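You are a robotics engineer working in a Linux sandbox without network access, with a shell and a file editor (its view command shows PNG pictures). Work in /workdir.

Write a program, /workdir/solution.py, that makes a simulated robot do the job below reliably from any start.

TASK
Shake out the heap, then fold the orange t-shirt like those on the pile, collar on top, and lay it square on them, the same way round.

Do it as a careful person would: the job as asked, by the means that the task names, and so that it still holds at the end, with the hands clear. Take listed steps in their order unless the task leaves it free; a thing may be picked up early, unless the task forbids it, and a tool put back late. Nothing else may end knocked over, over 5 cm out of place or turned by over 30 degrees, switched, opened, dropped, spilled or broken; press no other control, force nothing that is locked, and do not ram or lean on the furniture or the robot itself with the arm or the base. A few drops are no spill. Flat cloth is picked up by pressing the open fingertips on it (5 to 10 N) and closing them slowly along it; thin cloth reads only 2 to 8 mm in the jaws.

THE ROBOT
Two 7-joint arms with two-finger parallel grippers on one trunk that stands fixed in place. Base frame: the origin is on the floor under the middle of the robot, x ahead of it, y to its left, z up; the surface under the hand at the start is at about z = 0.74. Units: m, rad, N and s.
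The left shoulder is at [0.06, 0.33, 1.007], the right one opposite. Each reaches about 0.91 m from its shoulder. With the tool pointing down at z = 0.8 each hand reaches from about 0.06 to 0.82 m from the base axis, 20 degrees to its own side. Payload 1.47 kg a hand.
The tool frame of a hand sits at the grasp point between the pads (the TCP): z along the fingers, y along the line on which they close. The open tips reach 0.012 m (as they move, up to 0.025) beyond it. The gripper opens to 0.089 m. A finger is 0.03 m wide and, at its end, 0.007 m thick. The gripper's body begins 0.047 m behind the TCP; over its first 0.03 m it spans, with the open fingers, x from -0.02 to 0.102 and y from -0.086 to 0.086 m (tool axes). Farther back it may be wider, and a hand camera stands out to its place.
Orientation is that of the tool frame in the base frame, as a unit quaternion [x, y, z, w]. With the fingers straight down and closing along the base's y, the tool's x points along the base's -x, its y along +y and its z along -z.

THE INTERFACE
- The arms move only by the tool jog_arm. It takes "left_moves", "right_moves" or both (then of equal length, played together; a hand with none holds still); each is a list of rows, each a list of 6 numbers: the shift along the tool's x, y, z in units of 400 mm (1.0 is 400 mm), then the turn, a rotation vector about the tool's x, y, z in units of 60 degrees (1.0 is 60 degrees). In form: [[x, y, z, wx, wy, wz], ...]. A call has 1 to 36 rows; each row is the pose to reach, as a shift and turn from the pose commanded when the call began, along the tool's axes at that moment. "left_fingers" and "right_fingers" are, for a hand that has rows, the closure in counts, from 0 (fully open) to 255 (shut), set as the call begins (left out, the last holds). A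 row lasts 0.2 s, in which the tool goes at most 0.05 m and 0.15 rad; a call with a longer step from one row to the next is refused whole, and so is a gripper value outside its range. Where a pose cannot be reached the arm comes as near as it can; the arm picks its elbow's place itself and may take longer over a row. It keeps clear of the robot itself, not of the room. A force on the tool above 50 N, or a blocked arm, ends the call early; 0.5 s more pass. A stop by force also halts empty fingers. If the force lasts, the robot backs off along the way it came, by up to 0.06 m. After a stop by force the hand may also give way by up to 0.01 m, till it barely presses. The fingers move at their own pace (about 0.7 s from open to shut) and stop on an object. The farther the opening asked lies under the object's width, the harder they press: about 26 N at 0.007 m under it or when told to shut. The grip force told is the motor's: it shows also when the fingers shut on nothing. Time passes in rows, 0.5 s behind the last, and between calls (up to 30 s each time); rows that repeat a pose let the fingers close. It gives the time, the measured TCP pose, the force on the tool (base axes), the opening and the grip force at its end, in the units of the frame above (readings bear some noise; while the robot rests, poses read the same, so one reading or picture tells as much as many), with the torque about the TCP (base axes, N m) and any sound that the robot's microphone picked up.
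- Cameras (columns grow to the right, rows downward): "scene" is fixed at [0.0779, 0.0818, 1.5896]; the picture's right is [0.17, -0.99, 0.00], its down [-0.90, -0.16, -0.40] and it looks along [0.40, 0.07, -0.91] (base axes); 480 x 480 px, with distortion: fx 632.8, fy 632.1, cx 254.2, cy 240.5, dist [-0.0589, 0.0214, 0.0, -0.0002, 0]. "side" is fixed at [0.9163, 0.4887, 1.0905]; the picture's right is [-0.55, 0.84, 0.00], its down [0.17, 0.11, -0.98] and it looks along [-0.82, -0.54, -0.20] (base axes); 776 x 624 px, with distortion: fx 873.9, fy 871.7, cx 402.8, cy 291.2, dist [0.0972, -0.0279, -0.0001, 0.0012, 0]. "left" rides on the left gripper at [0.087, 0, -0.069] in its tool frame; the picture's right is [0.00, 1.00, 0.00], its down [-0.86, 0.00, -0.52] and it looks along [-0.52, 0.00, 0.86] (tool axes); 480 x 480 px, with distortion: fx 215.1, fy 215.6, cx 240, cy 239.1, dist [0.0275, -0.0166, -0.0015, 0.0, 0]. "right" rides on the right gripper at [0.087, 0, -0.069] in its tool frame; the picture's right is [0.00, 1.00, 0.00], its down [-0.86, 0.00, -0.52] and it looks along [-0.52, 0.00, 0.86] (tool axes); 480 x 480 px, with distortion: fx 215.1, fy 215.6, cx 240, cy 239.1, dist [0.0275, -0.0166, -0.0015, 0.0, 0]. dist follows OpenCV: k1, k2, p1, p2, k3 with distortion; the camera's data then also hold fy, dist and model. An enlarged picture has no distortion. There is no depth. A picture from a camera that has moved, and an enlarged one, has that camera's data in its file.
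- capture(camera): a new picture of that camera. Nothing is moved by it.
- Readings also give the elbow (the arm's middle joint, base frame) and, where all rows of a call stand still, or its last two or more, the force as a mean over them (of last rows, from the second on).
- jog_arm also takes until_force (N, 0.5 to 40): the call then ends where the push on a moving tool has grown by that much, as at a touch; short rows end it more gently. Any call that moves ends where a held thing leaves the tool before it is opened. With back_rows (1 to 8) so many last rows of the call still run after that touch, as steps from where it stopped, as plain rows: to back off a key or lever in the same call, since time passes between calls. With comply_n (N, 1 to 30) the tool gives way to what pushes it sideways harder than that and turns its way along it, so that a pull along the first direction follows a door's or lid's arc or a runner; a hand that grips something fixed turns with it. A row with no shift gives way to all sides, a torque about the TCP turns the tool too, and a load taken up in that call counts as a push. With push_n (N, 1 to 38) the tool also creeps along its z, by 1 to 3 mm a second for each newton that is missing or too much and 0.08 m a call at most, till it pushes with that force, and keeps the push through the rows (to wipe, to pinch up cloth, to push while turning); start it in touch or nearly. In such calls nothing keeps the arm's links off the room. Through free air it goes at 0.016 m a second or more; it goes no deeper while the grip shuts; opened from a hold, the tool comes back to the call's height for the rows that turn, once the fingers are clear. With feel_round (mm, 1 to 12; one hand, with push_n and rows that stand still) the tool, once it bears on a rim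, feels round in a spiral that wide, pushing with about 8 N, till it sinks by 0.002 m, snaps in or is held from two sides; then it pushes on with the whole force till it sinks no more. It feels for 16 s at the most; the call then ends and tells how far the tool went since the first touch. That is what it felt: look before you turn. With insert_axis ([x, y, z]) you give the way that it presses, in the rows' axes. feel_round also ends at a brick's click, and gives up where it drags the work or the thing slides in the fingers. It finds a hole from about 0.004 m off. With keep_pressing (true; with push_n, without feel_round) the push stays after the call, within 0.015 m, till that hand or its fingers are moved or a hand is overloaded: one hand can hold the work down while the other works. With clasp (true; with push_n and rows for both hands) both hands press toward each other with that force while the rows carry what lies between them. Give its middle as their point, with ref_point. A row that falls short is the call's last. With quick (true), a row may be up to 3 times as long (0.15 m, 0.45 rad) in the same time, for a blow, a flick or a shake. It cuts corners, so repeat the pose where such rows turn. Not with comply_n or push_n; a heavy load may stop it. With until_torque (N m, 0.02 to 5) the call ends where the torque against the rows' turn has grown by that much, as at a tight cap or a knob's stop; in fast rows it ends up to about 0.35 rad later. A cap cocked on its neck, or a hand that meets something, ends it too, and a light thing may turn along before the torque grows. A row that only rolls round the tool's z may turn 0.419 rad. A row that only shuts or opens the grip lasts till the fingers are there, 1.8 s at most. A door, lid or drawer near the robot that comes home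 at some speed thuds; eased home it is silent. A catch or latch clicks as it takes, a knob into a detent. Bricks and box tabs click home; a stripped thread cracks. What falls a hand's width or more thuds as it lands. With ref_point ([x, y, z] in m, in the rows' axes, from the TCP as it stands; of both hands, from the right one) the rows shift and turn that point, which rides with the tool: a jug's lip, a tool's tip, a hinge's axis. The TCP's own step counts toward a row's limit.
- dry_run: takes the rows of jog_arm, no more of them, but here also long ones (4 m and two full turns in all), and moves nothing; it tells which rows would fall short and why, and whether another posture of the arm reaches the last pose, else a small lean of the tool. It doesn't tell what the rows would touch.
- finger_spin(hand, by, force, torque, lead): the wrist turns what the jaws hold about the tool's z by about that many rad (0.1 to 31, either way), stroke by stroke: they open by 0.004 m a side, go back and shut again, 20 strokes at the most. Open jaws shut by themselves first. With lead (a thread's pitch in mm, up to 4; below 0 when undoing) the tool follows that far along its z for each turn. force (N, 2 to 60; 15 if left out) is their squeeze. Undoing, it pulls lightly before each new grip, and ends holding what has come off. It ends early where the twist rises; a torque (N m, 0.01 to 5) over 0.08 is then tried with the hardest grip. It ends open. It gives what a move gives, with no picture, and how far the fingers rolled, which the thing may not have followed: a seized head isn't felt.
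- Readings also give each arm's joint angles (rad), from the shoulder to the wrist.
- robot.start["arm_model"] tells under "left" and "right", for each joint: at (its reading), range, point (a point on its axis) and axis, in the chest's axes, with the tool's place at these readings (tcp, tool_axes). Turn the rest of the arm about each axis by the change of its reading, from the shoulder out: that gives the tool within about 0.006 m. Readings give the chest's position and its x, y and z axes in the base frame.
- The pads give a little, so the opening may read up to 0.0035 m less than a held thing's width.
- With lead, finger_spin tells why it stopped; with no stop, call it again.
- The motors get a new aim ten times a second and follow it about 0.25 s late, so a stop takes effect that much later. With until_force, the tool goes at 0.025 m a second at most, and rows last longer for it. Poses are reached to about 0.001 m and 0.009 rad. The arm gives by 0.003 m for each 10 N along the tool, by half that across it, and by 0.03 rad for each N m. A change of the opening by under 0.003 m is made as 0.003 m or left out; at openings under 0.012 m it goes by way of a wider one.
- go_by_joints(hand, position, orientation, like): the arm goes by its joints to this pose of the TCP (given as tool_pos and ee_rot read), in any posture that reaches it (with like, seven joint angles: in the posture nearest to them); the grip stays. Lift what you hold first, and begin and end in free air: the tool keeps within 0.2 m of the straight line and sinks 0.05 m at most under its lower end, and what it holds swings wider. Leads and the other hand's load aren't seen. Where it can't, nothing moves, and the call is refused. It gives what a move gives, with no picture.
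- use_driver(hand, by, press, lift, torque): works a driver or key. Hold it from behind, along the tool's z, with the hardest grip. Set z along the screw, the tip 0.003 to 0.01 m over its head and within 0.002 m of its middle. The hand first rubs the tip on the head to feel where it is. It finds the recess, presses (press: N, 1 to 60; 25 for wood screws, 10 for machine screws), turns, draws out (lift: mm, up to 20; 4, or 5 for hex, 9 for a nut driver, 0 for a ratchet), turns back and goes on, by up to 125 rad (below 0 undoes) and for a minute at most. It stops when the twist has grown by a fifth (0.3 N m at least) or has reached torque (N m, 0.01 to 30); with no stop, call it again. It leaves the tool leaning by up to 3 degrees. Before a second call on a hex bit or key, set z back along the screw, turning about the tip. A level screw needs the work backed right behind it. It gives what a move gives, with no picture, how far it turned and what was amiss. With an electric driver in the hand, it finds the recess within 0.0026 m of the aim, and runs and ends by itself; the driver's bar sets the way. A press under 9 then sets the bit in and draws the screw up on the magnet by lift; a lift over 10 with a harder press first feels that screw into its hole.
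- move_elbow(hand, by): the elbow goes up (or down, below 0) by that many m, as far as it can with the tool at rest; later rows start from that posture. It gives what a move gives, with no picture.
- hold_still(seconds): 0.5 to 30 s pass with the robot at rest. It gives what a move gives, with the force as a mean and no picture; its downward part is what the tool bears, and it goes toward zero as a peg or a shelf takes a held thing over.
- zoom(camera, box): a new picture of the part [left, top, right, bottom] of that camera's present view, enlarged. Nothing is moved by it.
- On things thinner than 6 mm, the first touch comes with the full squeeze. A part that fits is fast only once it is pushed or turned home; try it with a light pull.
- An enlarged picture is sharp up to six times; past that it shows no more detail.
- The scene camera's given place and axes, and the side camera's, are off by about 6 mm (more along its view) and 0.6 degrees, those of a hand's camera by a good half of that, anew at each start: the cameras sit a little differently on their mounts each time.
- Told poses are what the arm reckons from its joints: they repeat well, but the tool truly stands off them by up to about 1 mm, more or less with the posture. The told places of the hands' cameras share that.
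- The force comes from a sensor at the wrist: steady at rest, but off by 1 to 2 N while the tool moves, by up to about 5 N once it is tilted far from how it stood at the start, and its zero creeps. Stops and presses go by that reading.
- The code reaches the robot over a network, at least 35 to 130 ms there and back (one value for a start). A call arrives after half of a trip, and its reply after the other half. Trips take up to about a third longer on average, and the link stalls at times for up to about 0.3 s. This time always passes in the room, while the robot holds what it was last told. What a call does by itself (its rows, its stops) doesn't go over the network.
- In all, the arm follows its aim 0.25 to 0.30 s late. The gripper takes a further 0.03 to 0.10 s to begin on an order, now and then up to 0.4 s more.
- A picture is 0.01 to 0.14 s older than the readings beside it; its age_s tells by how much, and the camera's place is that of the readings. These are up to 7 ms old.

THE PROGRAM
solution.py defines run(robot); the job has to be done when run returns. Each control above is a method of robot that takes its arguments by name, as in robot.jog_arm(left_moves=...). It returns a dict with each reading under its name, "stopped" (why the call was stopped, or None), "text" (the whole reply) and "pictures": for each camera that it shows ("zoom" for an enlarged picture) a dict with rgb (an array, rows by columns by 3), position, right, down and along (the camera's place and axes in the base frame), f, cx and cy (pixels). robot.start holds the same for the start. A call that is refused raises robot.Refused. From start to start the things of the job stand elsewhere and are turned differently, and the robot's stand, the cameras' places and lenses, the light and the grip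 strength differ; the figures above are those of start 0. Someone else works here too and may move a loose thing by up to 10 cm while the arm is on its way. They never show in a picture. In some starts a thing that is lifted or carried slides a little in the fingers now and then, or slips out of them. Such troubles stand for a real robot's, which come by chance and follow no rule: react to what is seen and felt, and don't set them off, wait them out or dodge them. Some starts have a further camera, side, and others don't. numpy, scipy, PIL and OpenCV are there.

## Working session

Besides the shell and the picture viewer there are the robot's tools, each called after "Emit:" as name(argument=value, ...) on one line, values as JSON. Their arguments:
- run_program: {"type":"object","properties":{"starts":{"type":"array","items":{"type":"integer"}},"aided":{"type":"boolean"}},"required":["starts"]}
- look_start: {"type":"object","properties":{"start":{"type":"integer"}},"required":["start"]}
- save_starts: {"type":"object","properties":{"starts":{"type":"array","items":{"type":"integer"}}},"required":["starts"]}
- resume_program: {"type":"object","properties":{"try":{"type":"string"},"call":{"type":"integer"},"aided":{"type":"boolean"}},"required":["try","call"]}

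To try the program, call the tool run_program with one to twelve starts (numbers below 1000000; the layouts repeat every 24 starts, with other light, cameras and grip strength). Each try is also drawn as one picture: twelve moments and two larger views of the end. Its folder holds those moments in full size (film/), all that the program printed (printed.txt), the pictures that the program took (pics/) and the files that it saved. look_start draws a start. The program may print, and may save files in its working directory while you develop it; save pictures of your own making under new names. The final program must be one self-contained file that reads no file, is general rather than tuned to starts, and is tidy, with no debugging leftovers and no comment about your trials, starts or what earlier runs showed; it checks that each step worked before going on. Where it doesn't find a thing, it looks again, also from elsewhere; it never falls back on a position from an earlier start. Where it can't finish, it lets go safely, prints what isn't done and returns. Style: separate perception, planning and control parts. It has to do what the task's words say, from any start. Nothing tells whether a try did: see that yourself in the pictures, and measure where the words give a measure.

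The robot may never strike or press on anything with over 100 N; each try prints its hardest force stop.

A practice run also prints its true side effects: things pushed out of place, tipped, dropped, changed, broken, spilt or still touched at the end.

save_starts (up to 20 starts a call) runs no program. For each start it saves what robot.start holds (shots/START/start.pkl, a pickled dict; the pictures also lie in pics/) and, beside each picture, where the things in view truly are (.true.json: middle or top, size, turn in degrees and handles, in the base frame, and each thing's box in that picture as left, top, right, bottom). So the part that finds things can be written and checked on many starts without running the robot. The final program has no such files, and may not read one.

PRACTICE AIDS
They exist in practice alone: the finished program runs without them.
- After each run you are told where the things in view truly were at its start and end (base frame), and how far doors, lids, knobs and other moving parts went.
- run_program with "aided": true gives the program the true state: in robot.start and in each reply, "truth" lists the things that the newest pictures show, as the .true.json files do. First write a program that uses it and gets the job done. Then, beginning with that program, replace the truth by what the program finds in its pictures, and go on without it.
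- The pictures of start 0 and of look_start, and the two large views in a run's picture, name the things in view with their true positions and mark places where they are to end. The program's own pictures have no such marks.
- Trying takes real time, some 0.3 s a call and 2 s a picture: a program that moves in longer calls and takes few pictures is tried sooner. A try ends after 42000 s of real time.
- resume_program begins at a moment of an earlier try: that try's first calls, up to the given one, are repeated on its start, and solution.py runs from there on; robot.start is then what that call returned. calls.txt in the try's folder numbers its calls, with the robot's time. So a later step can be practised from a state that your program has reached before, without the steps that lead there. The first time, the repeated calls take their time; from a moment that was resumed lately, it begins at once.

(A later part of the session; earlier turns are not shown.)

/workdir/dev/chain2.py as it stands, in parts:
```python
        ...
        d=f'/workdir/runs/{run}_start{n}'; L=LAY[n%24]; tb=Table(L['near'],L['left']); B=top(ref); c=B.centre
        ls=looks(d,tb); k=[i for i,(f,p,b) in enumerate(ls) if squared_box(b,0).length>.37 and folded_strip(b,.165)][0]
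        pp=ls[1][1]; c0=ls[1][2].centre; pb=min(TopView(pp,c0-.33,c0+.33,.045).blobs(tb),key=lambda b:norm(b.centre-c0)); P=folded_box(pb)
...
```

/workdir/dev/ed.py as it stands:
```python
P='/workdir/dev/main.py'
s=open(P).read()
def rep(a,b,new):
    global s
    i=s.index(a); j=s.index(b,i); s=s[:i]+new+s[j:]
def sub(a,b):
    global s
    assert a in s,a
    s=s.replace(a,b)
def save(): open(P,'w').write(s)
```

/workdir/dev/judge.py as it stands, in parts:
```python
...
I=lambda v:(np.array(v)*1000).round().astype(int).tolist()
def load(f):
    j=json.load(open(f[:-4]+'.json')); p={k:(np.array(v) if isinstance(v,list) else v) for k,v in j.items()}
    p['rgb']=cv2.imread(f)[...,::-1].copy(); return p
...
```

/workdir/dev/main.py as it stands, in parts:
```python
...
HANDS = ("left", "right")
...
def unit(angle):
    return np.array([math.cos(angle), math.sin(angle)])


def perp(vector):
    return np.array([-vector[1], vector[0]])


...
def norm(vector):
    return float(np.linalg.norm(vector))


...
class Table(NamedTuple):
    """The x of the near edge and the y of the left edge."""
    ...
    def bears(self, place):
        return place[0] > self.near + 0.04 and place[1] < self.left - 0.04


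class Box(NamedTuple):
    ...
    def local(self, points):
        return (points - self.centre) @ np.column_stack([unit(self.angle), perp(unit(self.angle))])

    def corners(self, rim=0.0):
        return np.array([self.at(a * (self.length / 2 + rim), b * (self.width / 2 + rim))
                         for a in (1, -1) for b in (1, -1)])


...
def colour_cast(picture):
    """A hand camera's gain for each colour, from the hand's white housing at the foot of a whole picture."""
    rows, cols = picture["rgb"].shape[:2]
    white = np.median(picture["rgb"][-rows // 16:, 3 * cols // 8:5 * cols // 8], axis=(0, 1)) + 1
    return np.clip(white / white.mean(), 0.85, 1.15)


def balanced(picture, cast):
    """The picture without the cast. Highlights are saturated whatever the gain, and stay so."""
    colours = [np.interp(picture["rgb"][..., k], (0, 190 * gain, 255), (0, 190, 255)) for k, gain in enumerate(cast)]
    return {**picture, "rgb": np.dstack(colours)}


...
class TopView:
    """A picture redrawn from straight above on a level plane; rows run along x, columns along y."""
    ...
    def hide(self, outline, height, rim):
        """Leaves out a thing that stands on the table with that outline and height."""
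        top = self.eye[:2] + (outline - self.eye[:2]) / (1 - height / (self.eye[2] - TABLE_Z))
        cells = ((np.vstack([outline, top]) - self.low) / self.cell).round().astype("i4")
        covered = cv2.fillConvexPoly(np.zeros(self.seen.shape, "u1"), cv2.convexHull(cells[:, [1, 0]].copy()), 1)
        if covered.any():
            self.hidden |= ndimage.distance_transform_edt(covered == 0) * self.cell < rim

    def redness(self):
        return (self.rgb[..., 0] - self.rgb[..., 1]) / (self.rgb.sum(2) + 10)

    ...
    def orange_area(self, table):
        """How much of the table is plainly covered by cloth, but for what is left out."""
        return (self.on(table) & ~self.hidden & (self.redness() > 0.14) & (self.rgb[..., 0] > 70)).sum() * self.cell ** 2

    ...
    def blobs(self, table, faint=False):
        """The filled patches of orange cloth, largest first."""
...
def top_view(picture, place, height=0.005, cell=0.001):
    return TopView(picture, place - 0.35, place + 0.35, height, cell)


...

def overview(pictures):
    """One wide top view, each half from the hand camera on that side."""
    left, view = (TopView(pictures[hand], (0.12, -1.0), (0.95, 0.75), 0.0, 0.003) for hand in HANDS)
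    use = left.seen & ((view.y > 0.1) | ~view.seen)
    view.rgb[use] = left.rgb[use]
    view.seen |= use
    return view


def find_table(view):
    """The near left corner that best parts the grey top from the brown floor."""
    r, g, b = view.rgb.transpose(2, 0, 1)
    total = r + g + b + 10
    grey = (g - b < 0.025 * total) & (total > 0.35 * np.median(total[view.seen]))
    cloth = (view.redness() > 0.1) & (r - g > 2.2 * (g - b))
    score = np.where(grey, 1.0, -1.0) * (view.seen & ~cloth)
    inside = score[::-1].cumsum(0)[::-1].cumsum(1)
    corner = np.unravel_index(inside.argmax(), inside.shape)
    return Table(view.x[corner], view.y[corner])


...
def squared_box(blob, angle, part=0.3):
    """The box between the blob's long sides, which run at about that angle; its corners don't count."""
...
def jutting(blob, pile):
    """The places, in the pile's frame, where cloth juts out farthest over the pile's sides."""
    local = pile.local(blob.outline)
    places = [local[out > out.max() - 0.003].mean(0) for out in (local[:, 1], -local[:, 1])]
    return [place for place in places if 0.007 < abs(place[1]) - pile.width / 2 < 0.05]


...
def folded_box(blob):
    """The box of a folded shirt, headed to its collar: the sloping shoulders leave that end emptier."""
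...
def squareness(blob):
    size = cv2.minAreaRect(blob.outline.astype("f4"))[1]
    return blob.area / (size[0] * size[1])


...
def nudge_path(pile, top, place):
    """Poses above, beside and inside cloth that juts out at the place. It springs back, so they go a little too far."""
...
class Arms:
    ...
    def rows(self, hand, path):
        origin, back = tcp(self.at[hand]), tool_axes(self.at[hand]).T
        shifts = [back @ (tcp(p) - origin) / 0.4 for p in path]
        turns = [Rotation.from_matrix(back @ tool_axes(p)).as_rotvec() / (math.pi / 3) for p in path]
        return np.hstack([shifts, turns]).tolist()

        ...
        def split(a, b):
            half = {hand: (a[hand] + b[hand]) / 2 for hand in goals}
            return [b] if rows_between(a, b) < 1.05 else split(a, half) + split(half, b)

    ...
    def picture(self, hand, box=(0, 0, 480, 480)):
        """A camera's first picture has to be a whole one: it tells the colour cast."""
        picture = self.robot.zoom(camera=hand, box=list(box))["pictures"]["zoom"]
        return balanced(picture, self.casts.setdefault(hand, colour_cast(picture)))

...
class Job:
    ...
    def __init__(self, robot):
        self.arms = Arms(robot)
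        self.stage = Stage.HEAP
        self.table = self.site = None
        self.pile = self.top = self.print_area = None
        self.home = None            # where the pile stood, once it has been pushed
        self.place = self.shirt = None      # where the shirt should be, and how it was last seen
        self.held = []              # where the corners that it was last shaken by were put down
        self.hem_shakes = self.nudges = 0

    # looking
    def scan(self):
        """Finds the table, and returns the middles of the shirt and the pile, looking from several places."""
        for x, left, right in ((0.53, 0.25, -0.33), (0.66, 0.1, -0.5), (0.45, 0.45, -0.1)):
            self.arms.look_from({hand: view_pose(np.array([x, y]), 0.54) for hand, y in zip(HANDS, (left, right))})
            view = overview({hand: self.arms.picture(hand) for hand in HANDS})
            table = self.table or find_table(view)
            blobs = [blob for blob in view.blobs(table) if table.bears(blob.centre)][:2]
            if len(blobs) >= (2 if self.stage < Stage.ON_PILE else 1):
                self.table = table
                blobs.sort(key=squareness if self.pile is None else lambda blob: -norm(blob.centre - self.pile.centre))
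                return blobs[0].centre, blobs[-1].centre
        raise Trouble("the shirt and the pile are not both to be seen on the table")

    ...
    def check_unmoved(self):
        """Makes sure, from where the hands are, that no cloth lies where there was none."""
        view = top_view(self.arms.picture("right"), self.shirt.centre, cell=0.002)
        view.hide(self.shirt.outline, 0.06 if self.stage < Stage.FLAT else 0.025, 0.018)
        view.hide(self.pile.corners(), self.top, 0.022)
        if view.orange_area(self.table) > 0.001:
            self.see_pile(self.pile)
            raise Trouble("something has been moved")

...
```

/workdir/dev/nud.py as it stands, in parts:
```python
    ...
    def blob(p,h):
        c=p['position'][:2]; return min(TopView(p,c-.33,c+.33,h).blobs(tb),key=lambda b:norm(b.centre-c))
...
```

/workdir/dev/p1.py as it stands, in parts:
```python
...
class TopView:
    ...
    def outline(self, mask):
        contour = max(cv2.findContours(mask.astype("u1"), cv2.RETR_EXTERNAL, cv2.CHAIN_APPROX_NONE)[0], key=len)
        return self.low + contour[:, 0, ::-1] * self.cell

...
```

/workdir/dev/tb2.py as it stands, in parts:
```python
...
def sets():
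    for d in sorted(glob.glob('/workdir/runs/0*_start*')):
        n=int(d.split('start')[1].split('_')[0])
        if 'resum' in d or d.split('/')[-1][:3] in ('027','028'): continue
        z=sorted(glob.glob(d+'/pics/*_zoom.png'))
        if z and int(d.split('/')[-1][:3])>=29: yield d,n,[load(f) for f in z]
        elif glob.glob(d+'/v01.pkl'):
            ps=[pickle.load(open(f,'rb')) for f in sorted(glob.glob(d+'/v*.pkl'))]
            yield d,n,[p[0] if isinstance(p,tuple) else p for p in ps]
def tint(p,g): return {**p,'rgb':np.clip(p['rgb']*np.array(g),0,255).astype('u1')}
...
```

View /workdir/view/a.png

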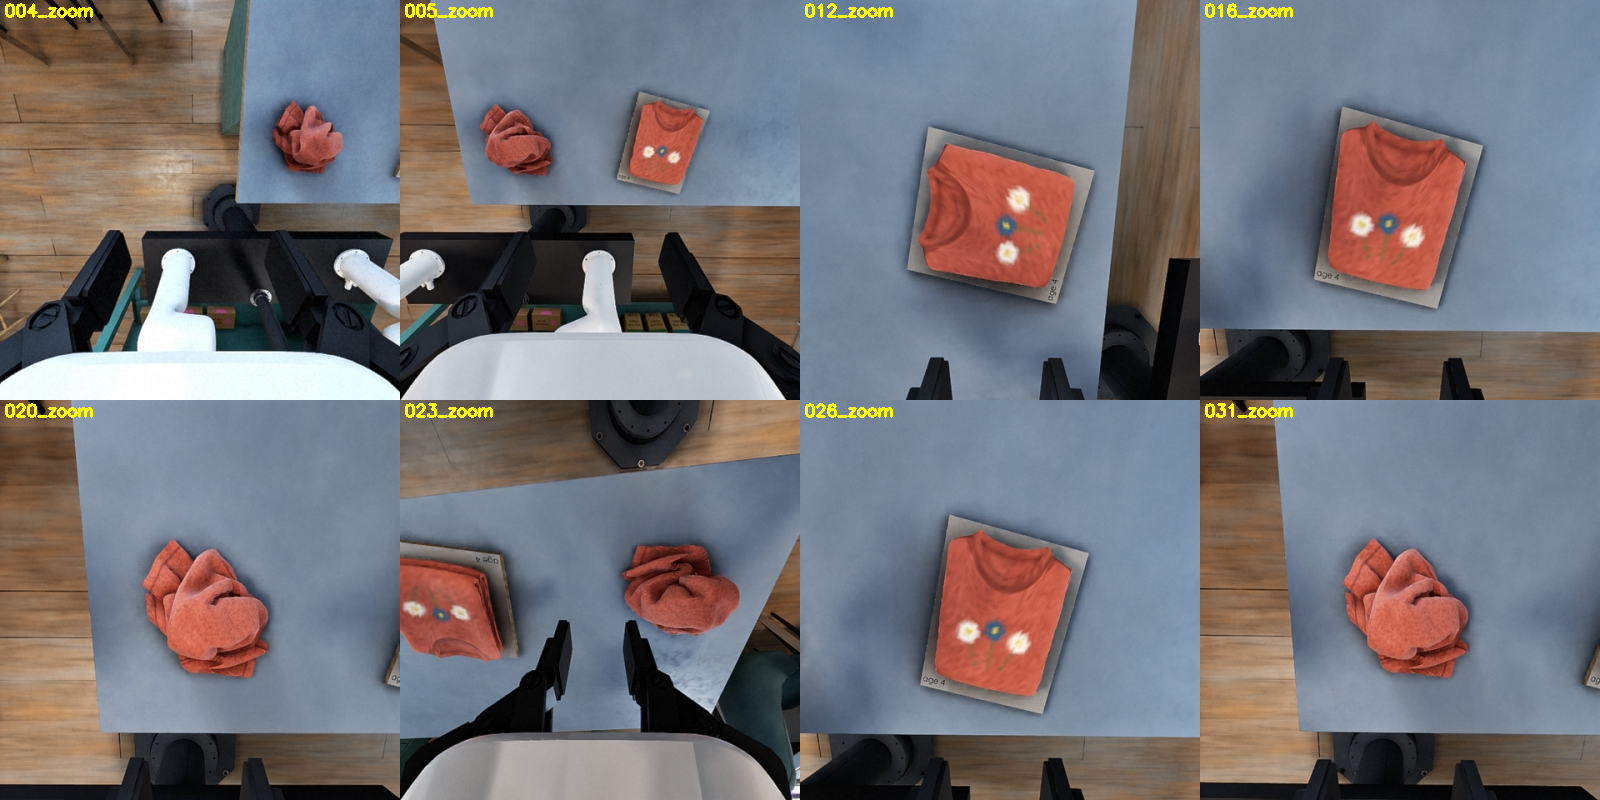

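View /workdir/view/m.png

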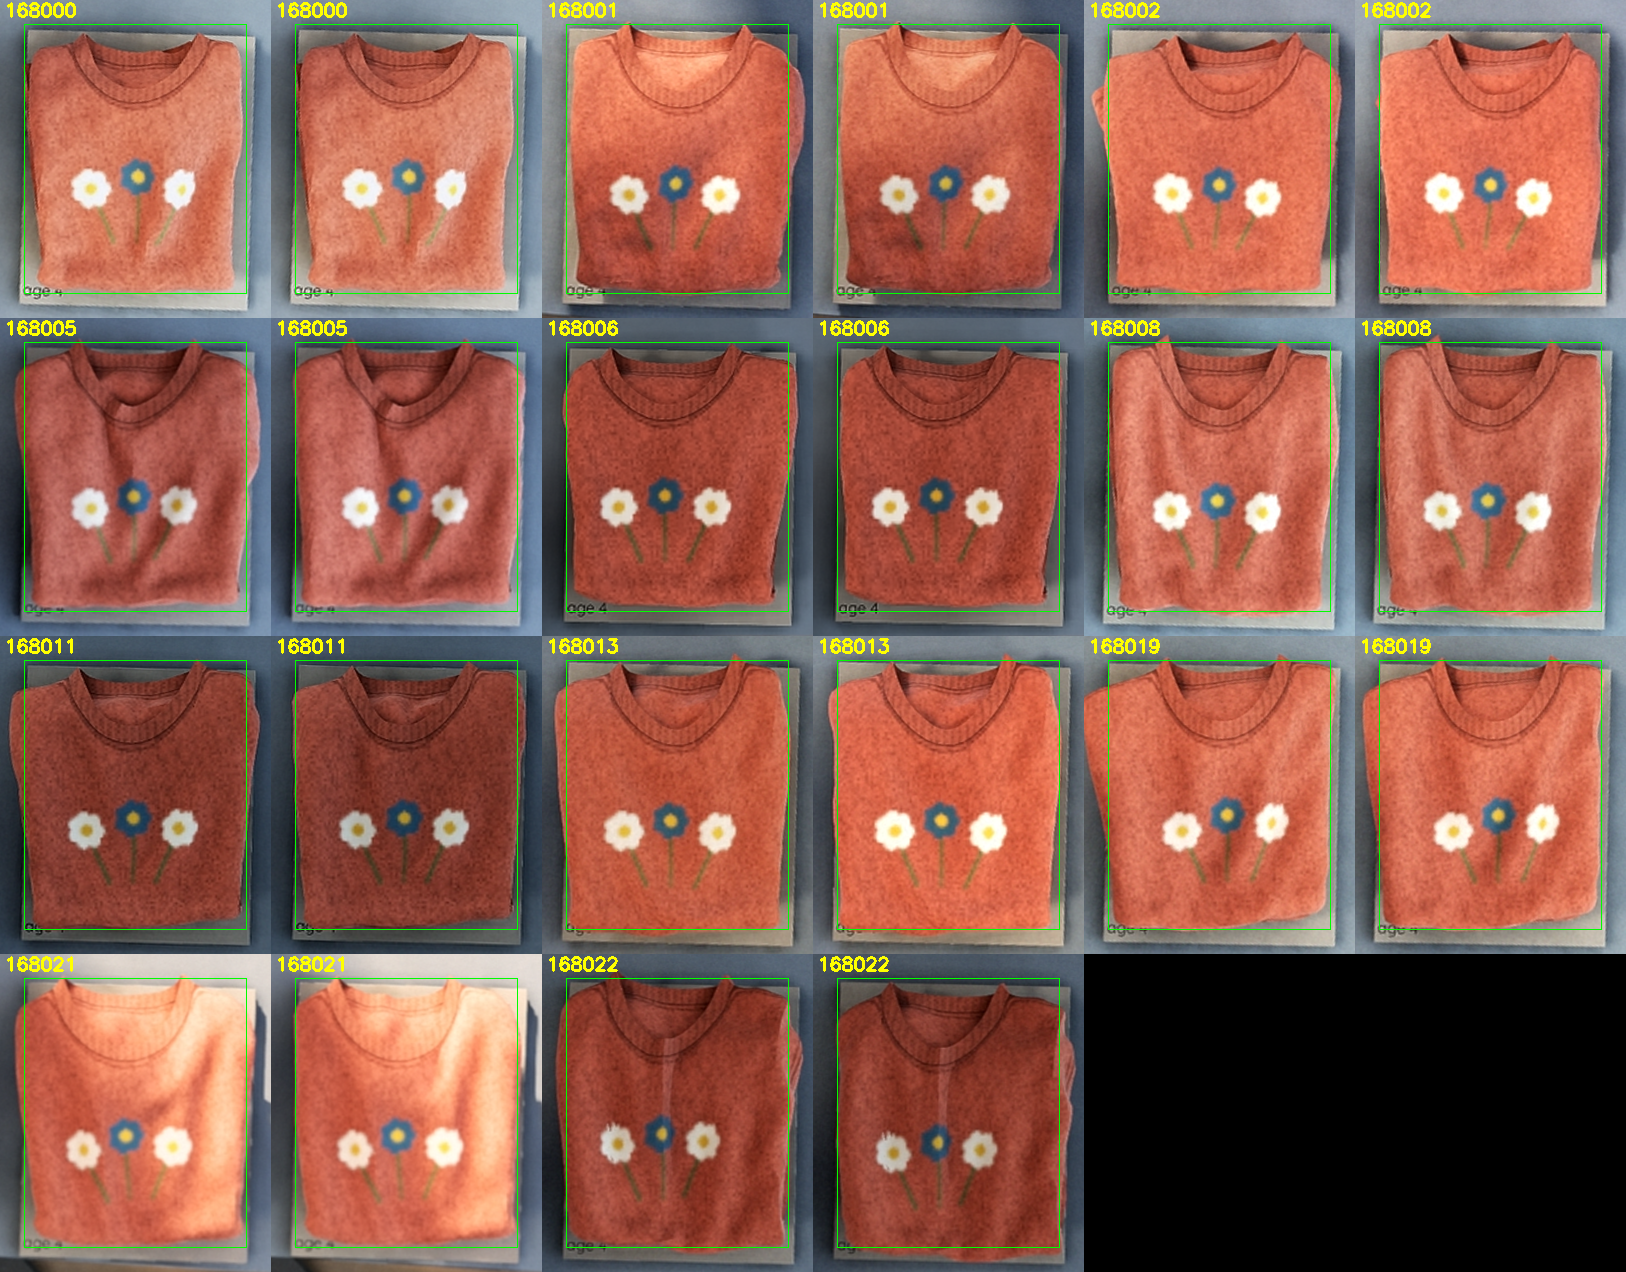

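```bash
cd /workdir; cat > dev/um.py <<'E'
"""python3 dev/um.py RUNS: the area that check_unmoved finds at each check"""
import sys,pickle; sys.path.insert(0,'/workdir/dev')
from judge import *
import main as M
def checks(d):
    z=[load(f) for f in sorted(glob.glob(d+'/pics/*_zoom.png'))]; cs=[colour_cast(p) for p in z[:2]]
    tb=find_table(overview({h:balanced(p,c) for h,p,c in zip(HANDS,z,cs)}))
    z=[balanced(p,cs[0 if p['f']>280 and p['position'][1]>.21 else 1]) for p in z]
    def near(p,h,f=False):
        c=p['position'][:2]; v=TopView(p,c-.36,c+.36,h); return min(v.blobs(tb,f),key=lambda b:norm(b.centre-c),default=None)
    P=folded_box(near(z[3],.045)); shirt=None; k=0; out=[]
    for p in z[4:]:
        if p['f']>280:
            c=p['position'][:2]; b=near(p,.045)
            if b is None: continue
            if squareness(b)>.85 and .03<b.area<.042 and max(cv2.minAreaRect(b.outline.astype('f4'))[1])<.25: s=squared_box(b,P.angle); P=P._replace(centre=s.centre,angle=s.angle)
            else:
                v=TopView(p,c-.36,c+.36,.005); v.hide(P.corners(),.053,.014); bs=v.blobs(tb,True)
                if bs: shirt=bs[0]
        else: out.append((p,shirt,P,tb))
    return out
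if __name__=='__main__':
    db=[]
    for d in sorted(sum((glob.glob(f'/workdir/runs/{r}_start*') for r in sys.argv[1].split(',')),[])):
        try: cs=checks(d)
        except Exception as e: print(d,e); continue
        A=[]
        for k,(p,shirt,P,tb) in enumerate(cs):
            v=top_view(p,shirt.centre,cell=.002); v.hide(shirt.outline,.06 if k<2 or '168003' in d else .025,.018); v.hide(P.corners(),.053,.022); A.append(int(v.orange_area(tb)*1e6))
            db.append((d[14:],k,{**p,'rgb':p['rgb'].round().astype('u1')},shirt.outline,shirt.centre,tuple(P),tuple(tb)))
        print(d[14:],np.round(tb,3),A)
    pickle.dump(db,open('/tmp/um.pkl','wb'))
E
python3 dev/um.py 029,030,038,039,040,041 2>&1 | cut -c1-120
```

```text
029_start120000 [0.252 0.275] [0, 0, 0, 0, 0]
029_start120001 [0.456 0.071] [0, 164, 0, 0, 0]
029_start120002 [0.345 0.119] [0, 0, 0, 0, 0]
029_start120003 [0.291 0.128] [0, 0, 0, 0, 0]
029_start120006 [0.405 0.116] [0, 0, 0, 20, 0]
029_start120008 [0.303 0.116] [0, 0, 0, 0, 0]
029_start120010 [0.351 0.065] [0, 0, 0, 0, 0]
029_start120011 [0.402 0.119] [0, 0, 0, 0, 0]
029_start120013 [0.297 0.119] [0, 0, 0, 0, 0]
029_start120019 [0.405 0.515] [0, 0, 0, 0, 0]
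029_start120021 [0.351 0.017] [0, 0, 0, 0, 0]
029_start120022 [0.405 0.071] [0, 0, 0, 0, 0]
030_start120004 [0.198 0.119] [0, 0, 0, 0, 0]
030_start120005 [0.405 0.218] [0, 0, 0, 0, 0]
030_start120007 [0.201 0.113] [0, 0, 0, 0, 0]
030_start120009 [0.246 0.167] [0, 0, 0, 0, 0]
030_start120012 [0.291 0.059] [0, 0, 0, 0, 0]
030_start120014 [0.3   0.128] [0, 0, 0, 0, 0]
030_start120015 [0.399 0.227] [0, 0, 0, 0, 0, 0, 0, 0, 0, 0, 0, 0, 0, 0, 0, 0, 0, 0, 0, 0, 0, 0, 0, 0, 0, 0, 0, 0, 0, 0,
030_start120016 [0.246 0.176] [0, 0, 0, 0, 0]
030_start120017 [0.3   0.017] [0, 0, 0, 0, 0]
030_start120018 [0.3   0.014] [0, 0, 0, 0, 0]
030_start120020 [0.249 0.068] [0, 0, 0, 0, 0]
030_start120023 [0.255 0.068] [0, 20, 36, 4, 0]
038_start120015 [0.399 0.227] [0, 0, 0, 0, 0]
038_start200006 [0.297 0.122] [0, 0, 0, 0, 0]
038_start200008 [0.249 0.173] [0, 0, 0, 0, 0]
038_start200011 [0.402 0.518] [0, 556, 260, 363, 0]
038_start200014 [0.408 0.074] [0, 0, 0, 0, 0]
038_start200063 [0.246 0.074] [0, 0, 0, 0, 0]
038_start200064 [0.258 0.275] [0, 0, 0, 0, 0]
038_start200076 [0.3   0.074] [0, 0, 0, 0, 0]
038_start200086 [0.399 0.065] [0, 0, 0, 0, 0]
038_start200111 [0.252 0.068] [0, 4, 24, 16, 0]
038_start200115 [0.303 0.113] [0, 0, 0, 0, 0]
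038_start200117 [0.402 0.215] [0, 0, 0, 0, 0]
039_start144000 [0.246 0.266] [0, 12, 0, 0, 0]
039_start144001 [0.45  0.062] [0, 0, 0, 0, 0]
039_start144002 [0.357 0.116] [0, 0, 0, 0, 0]
039_start144003 [0.303 0.119] [0, 0, 0, 0, 0]
039_start144005 [0.405 0.224] [0, 0, 0, 16, 0]
039_start144006 [0.408 0.119] [0, 0, 0, 112, 0]
039_start144008 [0.294 0.125] [0, 0, 0, 0, 0]
039_start144011 [0.402 0.113] [0, 0, 0, 0, 0]
039_start144013 [0.306 0.122] [0, 0, 0, 0, 0]
039_start144019 [0.399 0.509] [0, 0, 0, 0, 0]
039_start144021 [0.345 0.014] [0, 0, 0, 0, 0]
039_start144022 [0.396 0.068] [0, 0, 0, 0, 0]
040_start144004 [0.198 0.125] [0, 0, 0, 0, 0]
040_start144007 [0.21  0.122] [0, 0, 0, 0, 0]
040_start144009 [0.246 0.167] [0, 0, 0, 0, 0]
040_start144010 [0.342 0.062] [0, 0, 0, 0, 0]
040_start144012 [0.303 0.062] [0, 0, 0, 0, 0]
040_start144014 [0.3   0.122] [0, 0, 0, 0, 0]
040_start144015 [0.399 0.221] [0, 0, 0, 8, 0]
040_start144016 [0.252 0.173] [0, 0, 0, 0, 0]
040_start144017 [0.303 0.017] [0, 0, 0, 0, 0]
040_start144018 [0.3   0.017] [0, 0, 0, 0, 0]
040_start144020 [0.255 0.068] [59, 72, 0, 0, 0]
040_start144023 [0.246 0.077] [0, 0, 0, 0, 0]
041_start168000 [0.252 0.269] [0, 4, 0, 0, 0]
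041_start168001 [0.45  0.068] [0, 80, 0, 0, 0]
041_start168002 [0.351 0.125] [0, 12, 0, 0, 0]
041_start168003 [0.297 0.173] [4396, 4200, 4136, 4367, 4192, 4360]
041_start168005 [0.399 0.218] [0, 0, 0, 0, 0]
041_start168006 [0.396 0.116] [0, 0, 0, 0, 0]
041_start168008 [0.3   0.125] [0, 0, 0, 0, 0]
041_start168011 [0.402 0.119] [0, 0, 0, 0, 0]
041_start168013 [0.303 0.122] [4, 0, 0, 24, 0]
041_start168019 [0.402 0.518] [0, 0, 0, 0, 0]
041_start168021 [0.348 0.011] [0, 0, 0, 0, 0]
041_start168022 [0.396 0.065] [0, 0, 0, 0, 0]
```

```bash
cd /workdir
cat > dev/tb4.py <<'E'
import sys; sys.path.insert(0,'/workdir/dev')
from tb2 import *
def pairs():
    for d in sorted(glob.glob('/workdir/runs/0*_start*')):
        n=int(d.split('start')[1].split('_')[0]); r=d.split('/')[-1][:3]
        if r in ('027','028'): continue
        z=sorted(glob.glob(d+'/pics/*_zoom.png'))[:2]
        if z and int(r)>=29: ps=[load(f) for f in z]
        elif glob.glob(d+'/v02.pkl'):
            ps=[pickle.load(open(f,'rb')) for f in sorted(glob.glob(d+'/v*.pkl'))[:2]]; ps=[p[0] if isinstance(p,tuple) else p for p in ps]
        else: continue
        if ps[0]['f']>280 or ps[1]['f']>280: continue
        yield d[14:],n,ps
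if __name__=='__main__':
    P=list(pairs()); pickle.dump(P,open('/tmp/pairs.pkl','wb')); R=[]
    for d,n,ps in P:
        t=find_table(overview({h:balanced(p,colour_cast(p)) for h,p in zip(HANDS,ps)})); L=LAY[n%24]
        R.append((max(abs(t.near-L['near']),abs(t.left-L['left'])),d,I([t.near-L['near'],t.left-L['left']]),ps,t))
    R.sort(key=lambda r:-r[0]); print(len(R)); [print(r[1:3]) for r in R[:16]]
    ims=[]; seen=set()
    for e,d,err,ps,t in R:
        k=int(d.split('start')[1])%24
        if k in seen: continue
        seen.add(k)
        for p in ps:
            v=TopView(balanced(p,colour_cast(p)),(0.12,-.6),(.95,.5),0.,.003); im=(v.rgb*v.seen[...,None]).astype('u1').copy()
            i,j=int((t.near-.12)/.003),int((t.left+.6)/.003); im[i,:j]=im[i:,j]=(0,255,0); im=im[::-1,::-1,::-1].copy(); cv2.putText(im,d,(4,16),0,.5,(0,255,255),1); ims.append(im)
        if len(ims)==12: break
    cv2.imwrite('/workdir/view/m.png',np.vstack([np.hstack(ims[i:i+4]) for i in range(0,12,4)]))
E
python3 dev/tb4.py
```

```text
144
('041_start168003', [-3, 63])
('020_start20', [2, 28])
('022_start68', [2, 28])
('030_start120020', [-1, 28])
('040_start144020', [5, 28])
('016_start4', [-22, 9])
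('019_start4', [-22, 9])
('030_start120004', [-22, 9])
('040_start144004', [-22, 15])
('021_start28', [-19, 18])
('021_start31', [-19, -1])
('030_start120007', [-19, -7])
('016_start14', [-19, 6])
('019_start14', [-19, 6])
('029_start120003', [-9, 18])
('030_start120014', [-10, 18])
```

View /workdir/view/m.png

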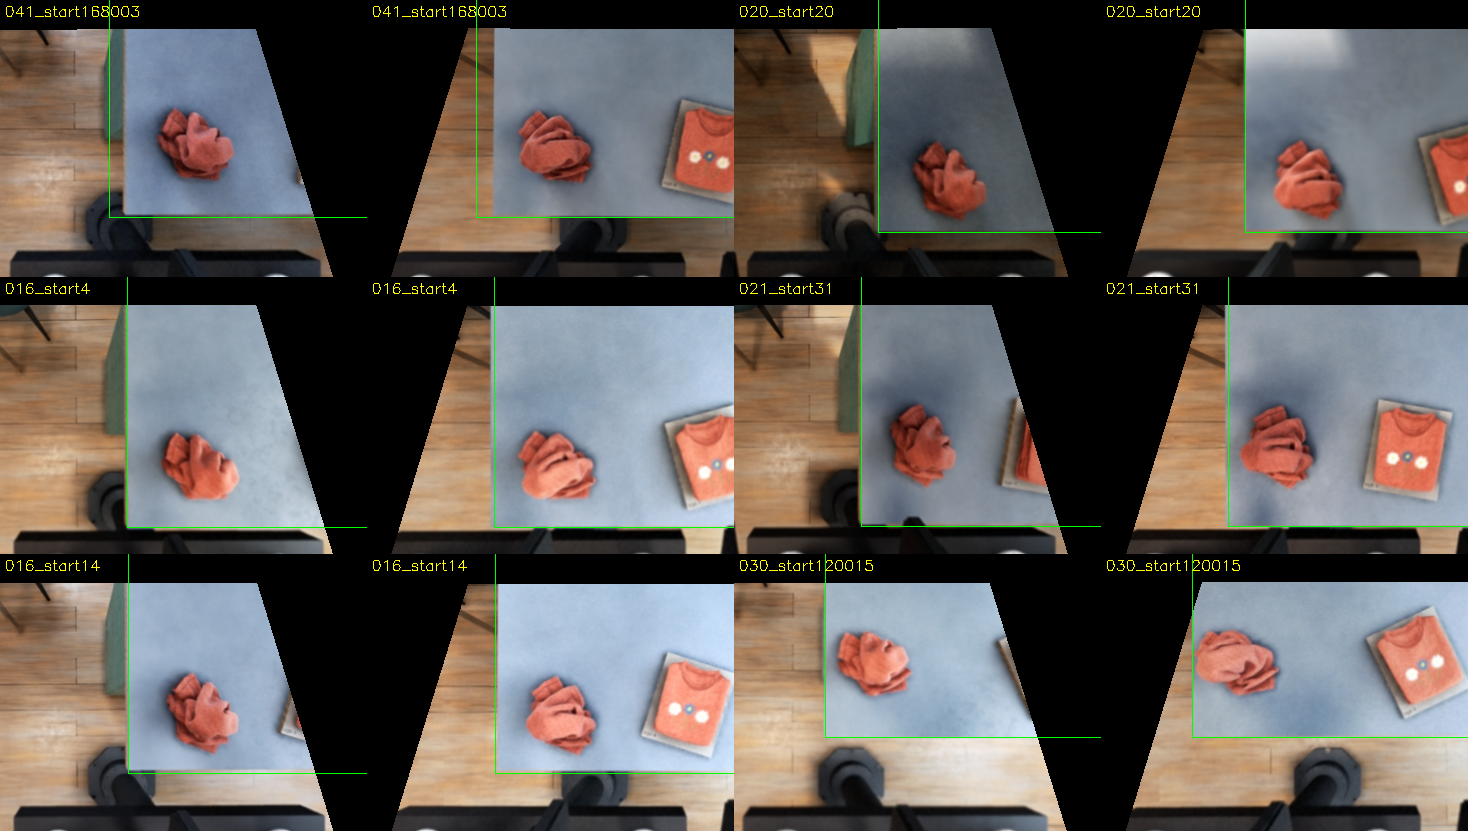

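```bash
cd /workdir/dev; cmp main.py main_041.py && python3 - <<'E'
from ed import *
sub('''def overview(pictures):
    """One wide top view, each half from the hand camera on that side."""
    left, view = (TopView(pictures[hand], (0.12, -1.0), (0.95, 0.75), 0.0, 0.003) for hand in HANDS)
    use''','''def wide_view(picture):
    return TopView(picture, (0.12, -1.0), (0.95, 0.75), 0.0, 0.003)


def overview(pictures):
    """One wide top view, each half from the hand camera on that side."""
    left, view = map(wide_view, pictures)
    use''')
sub('''def find_table(view):
    """The near left corner that best parts the grey top from the brown floor."""
    r, g, b = view.rgb.transpose(2, 0, 1)
    total = r + g + b + 10
    grey = (g - b < 0.025 * total) & (total > 0.35 * np.median(total[view.seen]))
    cloth = (view.redness() > 0.1) & (r - g > 2.2 * (g - b))
    score = np.where(grey, 1.0, -1.0) * (view.seen & ~cloth)
    inside = score[::-1].cumsum(0)[::-1].cumsum(1)
''','''def find_table(pictures):
    """The near left corner that best parts the grey top from the floor. What is grey in one picture only lies lower."""
    top = floor = False
    for view in map(wide_view, pictures):
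        r, g, b = view.rgb.transpose(2, 0, 1)
        total = r + g + b + 10
        grey = (g - b < 0.025 * total) & (total > 0.35 * np.median(total[view.seen]))
        bare = view.seen & ~((view.redness() > 0.1) & (r - g > 2.2 * (g - b)))
        top, floor = top | bare & grey, floor | bare & ~grey
    inside = np.where(floor, -1, top)[::-1].cumsum(0)[::-1].cumsum(1)
''')
sub('''            view = overview({hand: self.arms.picture(hand) for hand in HANDS})
            table = self.table or find_table(view)
            blobs = [blob for blob in view.blobs(table) if table.bears(blob.centre)][:2]
''','''            pictures = [self.arms.picture(hand) for hand in HANDS]
            table = self.table or find_table(pictures)
            blobs = [blob for blob in overview(pictures).blobs(table) if table.bears(blob.centre)][:2]
''')
sub('''        if view.orange_area(self.table) > 0.001:
''','''        before, self.stray = self.stray, view.orange_area(self.table)
        if self.stray > before + 0.001:
''')
sub('''        self.hem_shakes = self.nudges = 0
''','''        self.stray = 0.0            # the area of orange that was last seen beside the shirt and the pile
        self.hem_shakes = self.nudges = 0
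''')
save()
E
cat > tb5.py <<'E'
import sys; sys.path.insert(0,'/workdir/dev')
from tb2 import *
import main_041 as O, collections
P=pickle.load(open('/tmp/pairs.pkl','rb')); res=collections.defaultdict(list)
for d,n,ps in P:
    q=[balanced(p,colour_cast(p)) for p in ps]; res[n%24].append((d,find_table(q),O.find_table(O.overview(dict(zip(HANDS,q))))))
med={}
for k in sorted(res):
    A=np.array([r[1] for r in res[k]]); B=np.array([r[2] for r in res[k]]); med[k]=np.median(A,0)
    print(k,len(A),'new',I(med[k]),'spread',I(abs(A-med[k]).max(0)),'| old',I(np.median(B,0)),I(abs(B-np.median(B,0)).max(0)),'| rough',LAY[k]['near'],LAY[k]['left'])
for g in ((1.1,1,.92),(.92,1,1.1),(1.05,.95,1.05),(.95,1.05,.95),(.6,.6,.6),(1.3,1.3,1.3)):
    bad=[0,0]
    for d,n,ps in P:
        q=[tint(p,g) for p in ps]; q=[balanced(p,colour_cast(p)) for p in q]
        bad[0]+=abs(np.array(find_table(q))-med[n%24]).max()>.022; bad[1]+=abs(np.array(O.find_table(O.overview(dict(zip(HANDS,q)))))-med[n%24]).max()>.022
    print(g,'wrong new/old',bad)
E
time python3 tb5.py
```

```text
0 9 new [252, 269] spread [6, 6] | old [252, 272] [6, 6] | rough 0.26 0.27
1 6 new [453, 65] spread [6, 6] | old [453, 67] [6, 8] | rough 0.45 0.06
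2 7 new [354, 116] spread [9, 3] | old [354, 119] [9, 6] | rough 0.35 0.12
3 6 new [302, 119] spread [5, 6] | old [302, 119] [11, 54] | rough 0.3 0.11
4 5 new [201, 119] spread [3, 3] | old [198, 119] [3, 9] | rough 0.22 0.11
5 9 new [405, 215] spread [9, 3] | old [402, 218] [6, 6] | rough 0.4 0.22
6 6 new [404, 113] spread [8, 3] | old [404, 116] [8, 6] | rough 0.4 0.12
7 5 new [204, 116] spread [6, 3] | old [204, 116] [6, 6] | rough 0.22 0.12
8 6 new [303, 116] spread [6, 9] | old [300, 121] [6, 4] | rough 0.3 0.12
9 6 new [251, 166] spread [5, 5] | old [246, 172] [9, 4] | rough 0.26 0.16
10 3 new [348, 65] spread [6, 3] | old [345, 65] [6, 3] | rough 0.35 0.07
11 6 new [404, 113] spread [5, 6] | old [404, 118] [5, 7] | rough 0.4 0.12
12 6 new [300, 62] spread [9, 6] | old [300, 67] [9, 7] | rough 0.3 0.06
13 5 new [300, 116] spread [6, 6] | old [300, 119] [6, 6] | rough 0.3 0.12
14 7 new [300, 119] spread [6, 12] | old [297, 122] [6, 6] | rough 0.31 0.11
15 5 new [402, 218] spread [6, 12] | old [399, 221] [3, 6] | rough 0.4 0.21
16 8 new [252, 170] spread [3, 3] | old [249, 173] [3, 6] | rough 0.25 0.17
17 3 new [300, 17] spread [3, 3] | old [300, 17] [3, 3] | rough 0.3 0.01
18 3 new [300, 17] spread [3, 3] | old [300, 17] [3, 3] | rough 0.3 0.02
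19 6 new [404, 518] spread [2, 9] | old [402, 518] [3, 9] | rough 0.4 0.51
20 4 new [255, 68] spread [6, 0] | old [252, 68] [3, 0] | rough 0.25 0.04
21 4 new [348, 16] spread [3, 5] | old [348, 16] [3, 5] | rough 0.35 0.01
22 12 new [402, 65] spread [6, 6] | old [402, 65] [6, 9] | rough 0.4 0.06
23 7 new [252, 68] spread [6, 3] | old [252, 68] [6, 9] | rough 0.25 0.06
(1.1, 1, 0.92) wrong new/old [np.int64(1), np.int64(1)]
(0.92, 1, 1.1) wrong new/old [np.int64(2), np.int64(7)]
(1.05, 0.95, 1.05) wrong new/old [np.int64(2), np.int64(6)]
(0.95, 1.05, 0.95) wrong new/old [np.int64(3), np.int64(1)]
(0.6, 0.6, 0.6) wrong new/old [np.int64(0), np.int64(1)]
(1.3, 1.3, 1.3) wrong new/old [np.int64(4), np.int64(6)]
real	1m44.751s
user	1m36.539s
sys	0m17.385s
```

```bash
cd /workdir
sed -i 's/folded_strip(b,.165)/folded_strip(b,.17)/g' dev/chain2.py; python3 dev/chain2.py 041 | head -14; for n in 168019 168022; do echo $n; tail -32 runs/041_start$n/calls.txt | cut -c1-170 | head -26; done
```

```text
      n   pileW    drag    col0   left1 restHem restMid  stripW      sL      sR   spine      fL      fR       W   pfill    fill
 168000     177      30       0      92     249     250     171      91      84     163      98      87     186      91      88
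 168001     177      42       0      81     246     242     174      84      94     169      95      91     188      91      90
 168002     177      31       1      90     240     241     170      89      84     172     106      79     190      91      90
 168005     177      30       0      91     251     248     175      90      90     173      98      95     195      92      90
 168006     176      44       0      87     253     248     173      82      97     167      87      98     188      92      90
 168008     180      52       0      88     252     250     175      90      92     169      97      94     193      92      89
 168011     177      42       0      88     248     247     175      90      89     177      99      96     196      91      89
 168013     180      55       0      88     257     256     180      94      80     177     100      95     197      91      89
 168019     180      30       0      97     263     260     180     103      79     180     114      87     205      92      88
 168021     180      60       0      87     244     244     177      91      90     178      78     110     190      91      89
 168022     180      57      -1      85     258     253     185      87      97     186      92     106     201      92      89
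168009.8   178.3    43.0     0.0    88.5   251.0   249.0   175.9    90.1    88.7   173.7    96.7    94.4   193.5    91.5    89.2
    7.7     1.6    11.1     0.4     3.9     6.3     5.5     4.2     5.2     6.0     6.3     8.9     8.3     5.6     0.5     0.7
168019
106 228.6 s jog_arm
107 229.8 s jog_arm
108 235.6 s jog_arm
109 239.6 s jog_arm
110 242.8 s jog_arm
111 243.8 s jog_arm
112 245.1 s jog_arm
113 248.7 s jog_arm
114 248.8 s zoom
115 253.1 s jog_arm
116 254.9 s jog_arm
117 256.5 s jog_arm
118 260.1 s jog_arm
119 260.2 s zoom
120 264.4 s jog_arm
121 266.0 s jog_arm
122 267.5 s jog_arm
123 273.4 s jog_arm
124 274.9 s jog_arm
125 276.4 s jog_arm
126 279.2 s jog_arm
127 279.2 s zoom
128 283.4 s jog_arm
129 285.0 s jog_arm
130 286.4 s jog_arm
131 290.0 s jog_arm
168022
99 230.3 s jog_arm
100 232.1 s jog_arm
101 234.2 s jog_arm
102 238.2 s jog_arm
103 238.3 s zoom
104 242.2 s jog_arm
105 243.6 s jog_arm
106 245.2 s jog_arm
107 251.8 s jog_arm
108 254.1 s jog_arm
109 255.7 s jog_arm
110 259.7 s jog_arm
111 259.8 s zoom
112 263.7 s jog_arm
113 265.1 s jog_arm
114 266.6 s jog_arm
115 272.4 s jog_arm
116 273.8 s jog_arm
117 275.3 s jog_arm
118 278.7 s jog_arm
119 278.8 s zoom
120 283.6 s jog_arm
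121 285.8 s jog_arm
122 287.3 s jog_arm
123 290.5 s jog_arm
124 292.7 s go_by_joints
```

```bash
cd /workdir; cat > dev/nu2.py <<'E'
"""python3 dev/nu2.py RUN start..: the bundle before each nudge, with where the fingers go (yellow)"""
import sys; sys.path.insert(0,'/workdir/dev')
from chain import *
run=sys.argv[1]; rows=[]
for n in map(int,sys.argv[2:]):
    d=f'/workdir/runs/{run}_start{n}'; L=LAY[n%24]; tb=Table(L['near'],L['left'])
    z=[load(f) for f in sorted(glob.glob(d+'/pics/*_zoom.png'))]; cast=colour_cast(z[1]); w=[i for i,p in enumerate(z) if p['f']<280][-1]
    def see(p,h,c): return min(TopView(balanced(p,cast),c-.3,c+.3,h).blobs(tb),key=lambda b:norm(b.centre-c))
    c=z[w+1]['position'][:2]; pb=see(z[w-1],.045,c); c=pb.centre; P=squared_box(pb,folded_box(pb).angle); ims=[]
    for p in z[w+1:w+5]:
        b=see(p,.068,c); k=.0007; g=np.mgrid[.14:-.14:-k,.14:-.14:-k]; W=P.centre+g[0][...,None]*unit(P.angle)+g[1][...,None]*perp(unit(P.angle))
        rr=np.dstack([W,np.full(W.shape[:2],.74+.068)])-p['position']; zz=rr@p['along']
        im=cv2.remap(p['rgb'],(rr@p['right']/zz*p['f']+p['cx']).astype('f4'),(rr@p['down']/zz*p['f']+p['cy']).astype('f4'),cv2.INTER_CUBIC)[...,::-1].copy()
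        q=lambda v:(int((.14-v[1])/k),int((.14-v[0])/k)); cv2.rectangle(im,q((.1145,.0945)),q((-.1145,-.0945)),(0,255,0),1); out=[]
        for pl in jutting(b,P):
            a,be,ins=nudge_path(P,.053,pl); u=P.local(ins[:2]); cv2.rectangle(im,q(u+[.02,.015]),q(u-[.02,.015]),(0,255,255),1); out.append((I(pl),I(u),np.round(ins[4:],2).tolist()))
        print(n,I(P.centre),round(P.angle,2),out); ims.append(im)
    rows.append(np.hstack(ims+[ims[0]*0]*(4-len(ims))))
cv2.imwrite('/workdir/view/m.png',np.vstack(rows))
E
python3 dev/nu2.py 041 168019 168022 168013
```

```text
168019 [612, -210] 0.33 [([71, 119], [51, 98], [0.05, -0.14])]
168019 [612, -210] 0.33 [([57, 110], [41, 98], [0.05, -0.14]), ([87, -97], [62, -98], [-0.05, 0.14])]
168019 [612, -210] 0.33 [([60, 109], [43, 98], [0.05, -0.14])]
168019 [612, -210] 0.33 [([57, 107], [41, 98], [0.05, -0.14])]
168022 [561, -292] 0.03 [([27, 103], [20, 98], [0.0, -0.15]), ([50, -104], [36, -98], [-0.0, 0.15])]
168022 [561, -292] 0.03 [([22, 100], [16, 98], [0.0, -0.15]), ([42, -101], [30, -98], [-0.0, 0.15])]
168022 [561, -292] 0.03 [([27, 105], [19, 98], [0.0, -0.15])]
168022 [561, -292] 0.03 [([37, -104], [27, -98], [-0.0, 0.15])]
168013 [553, -248] -0.07 [([46, 103], [33, 98], [-0.01, -0.15])]
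168013 [553, -248] -0.07 [([36, 100], [26, 98], [-0.01, -0.15])]
168013 [553, -248] -0.07 [([30, 99], [22, 98], [-0.01, -0.15])]
168013 [553, -248] -0.07 [([69, 101], [50, 98], [-0.01, -0.15])]
```

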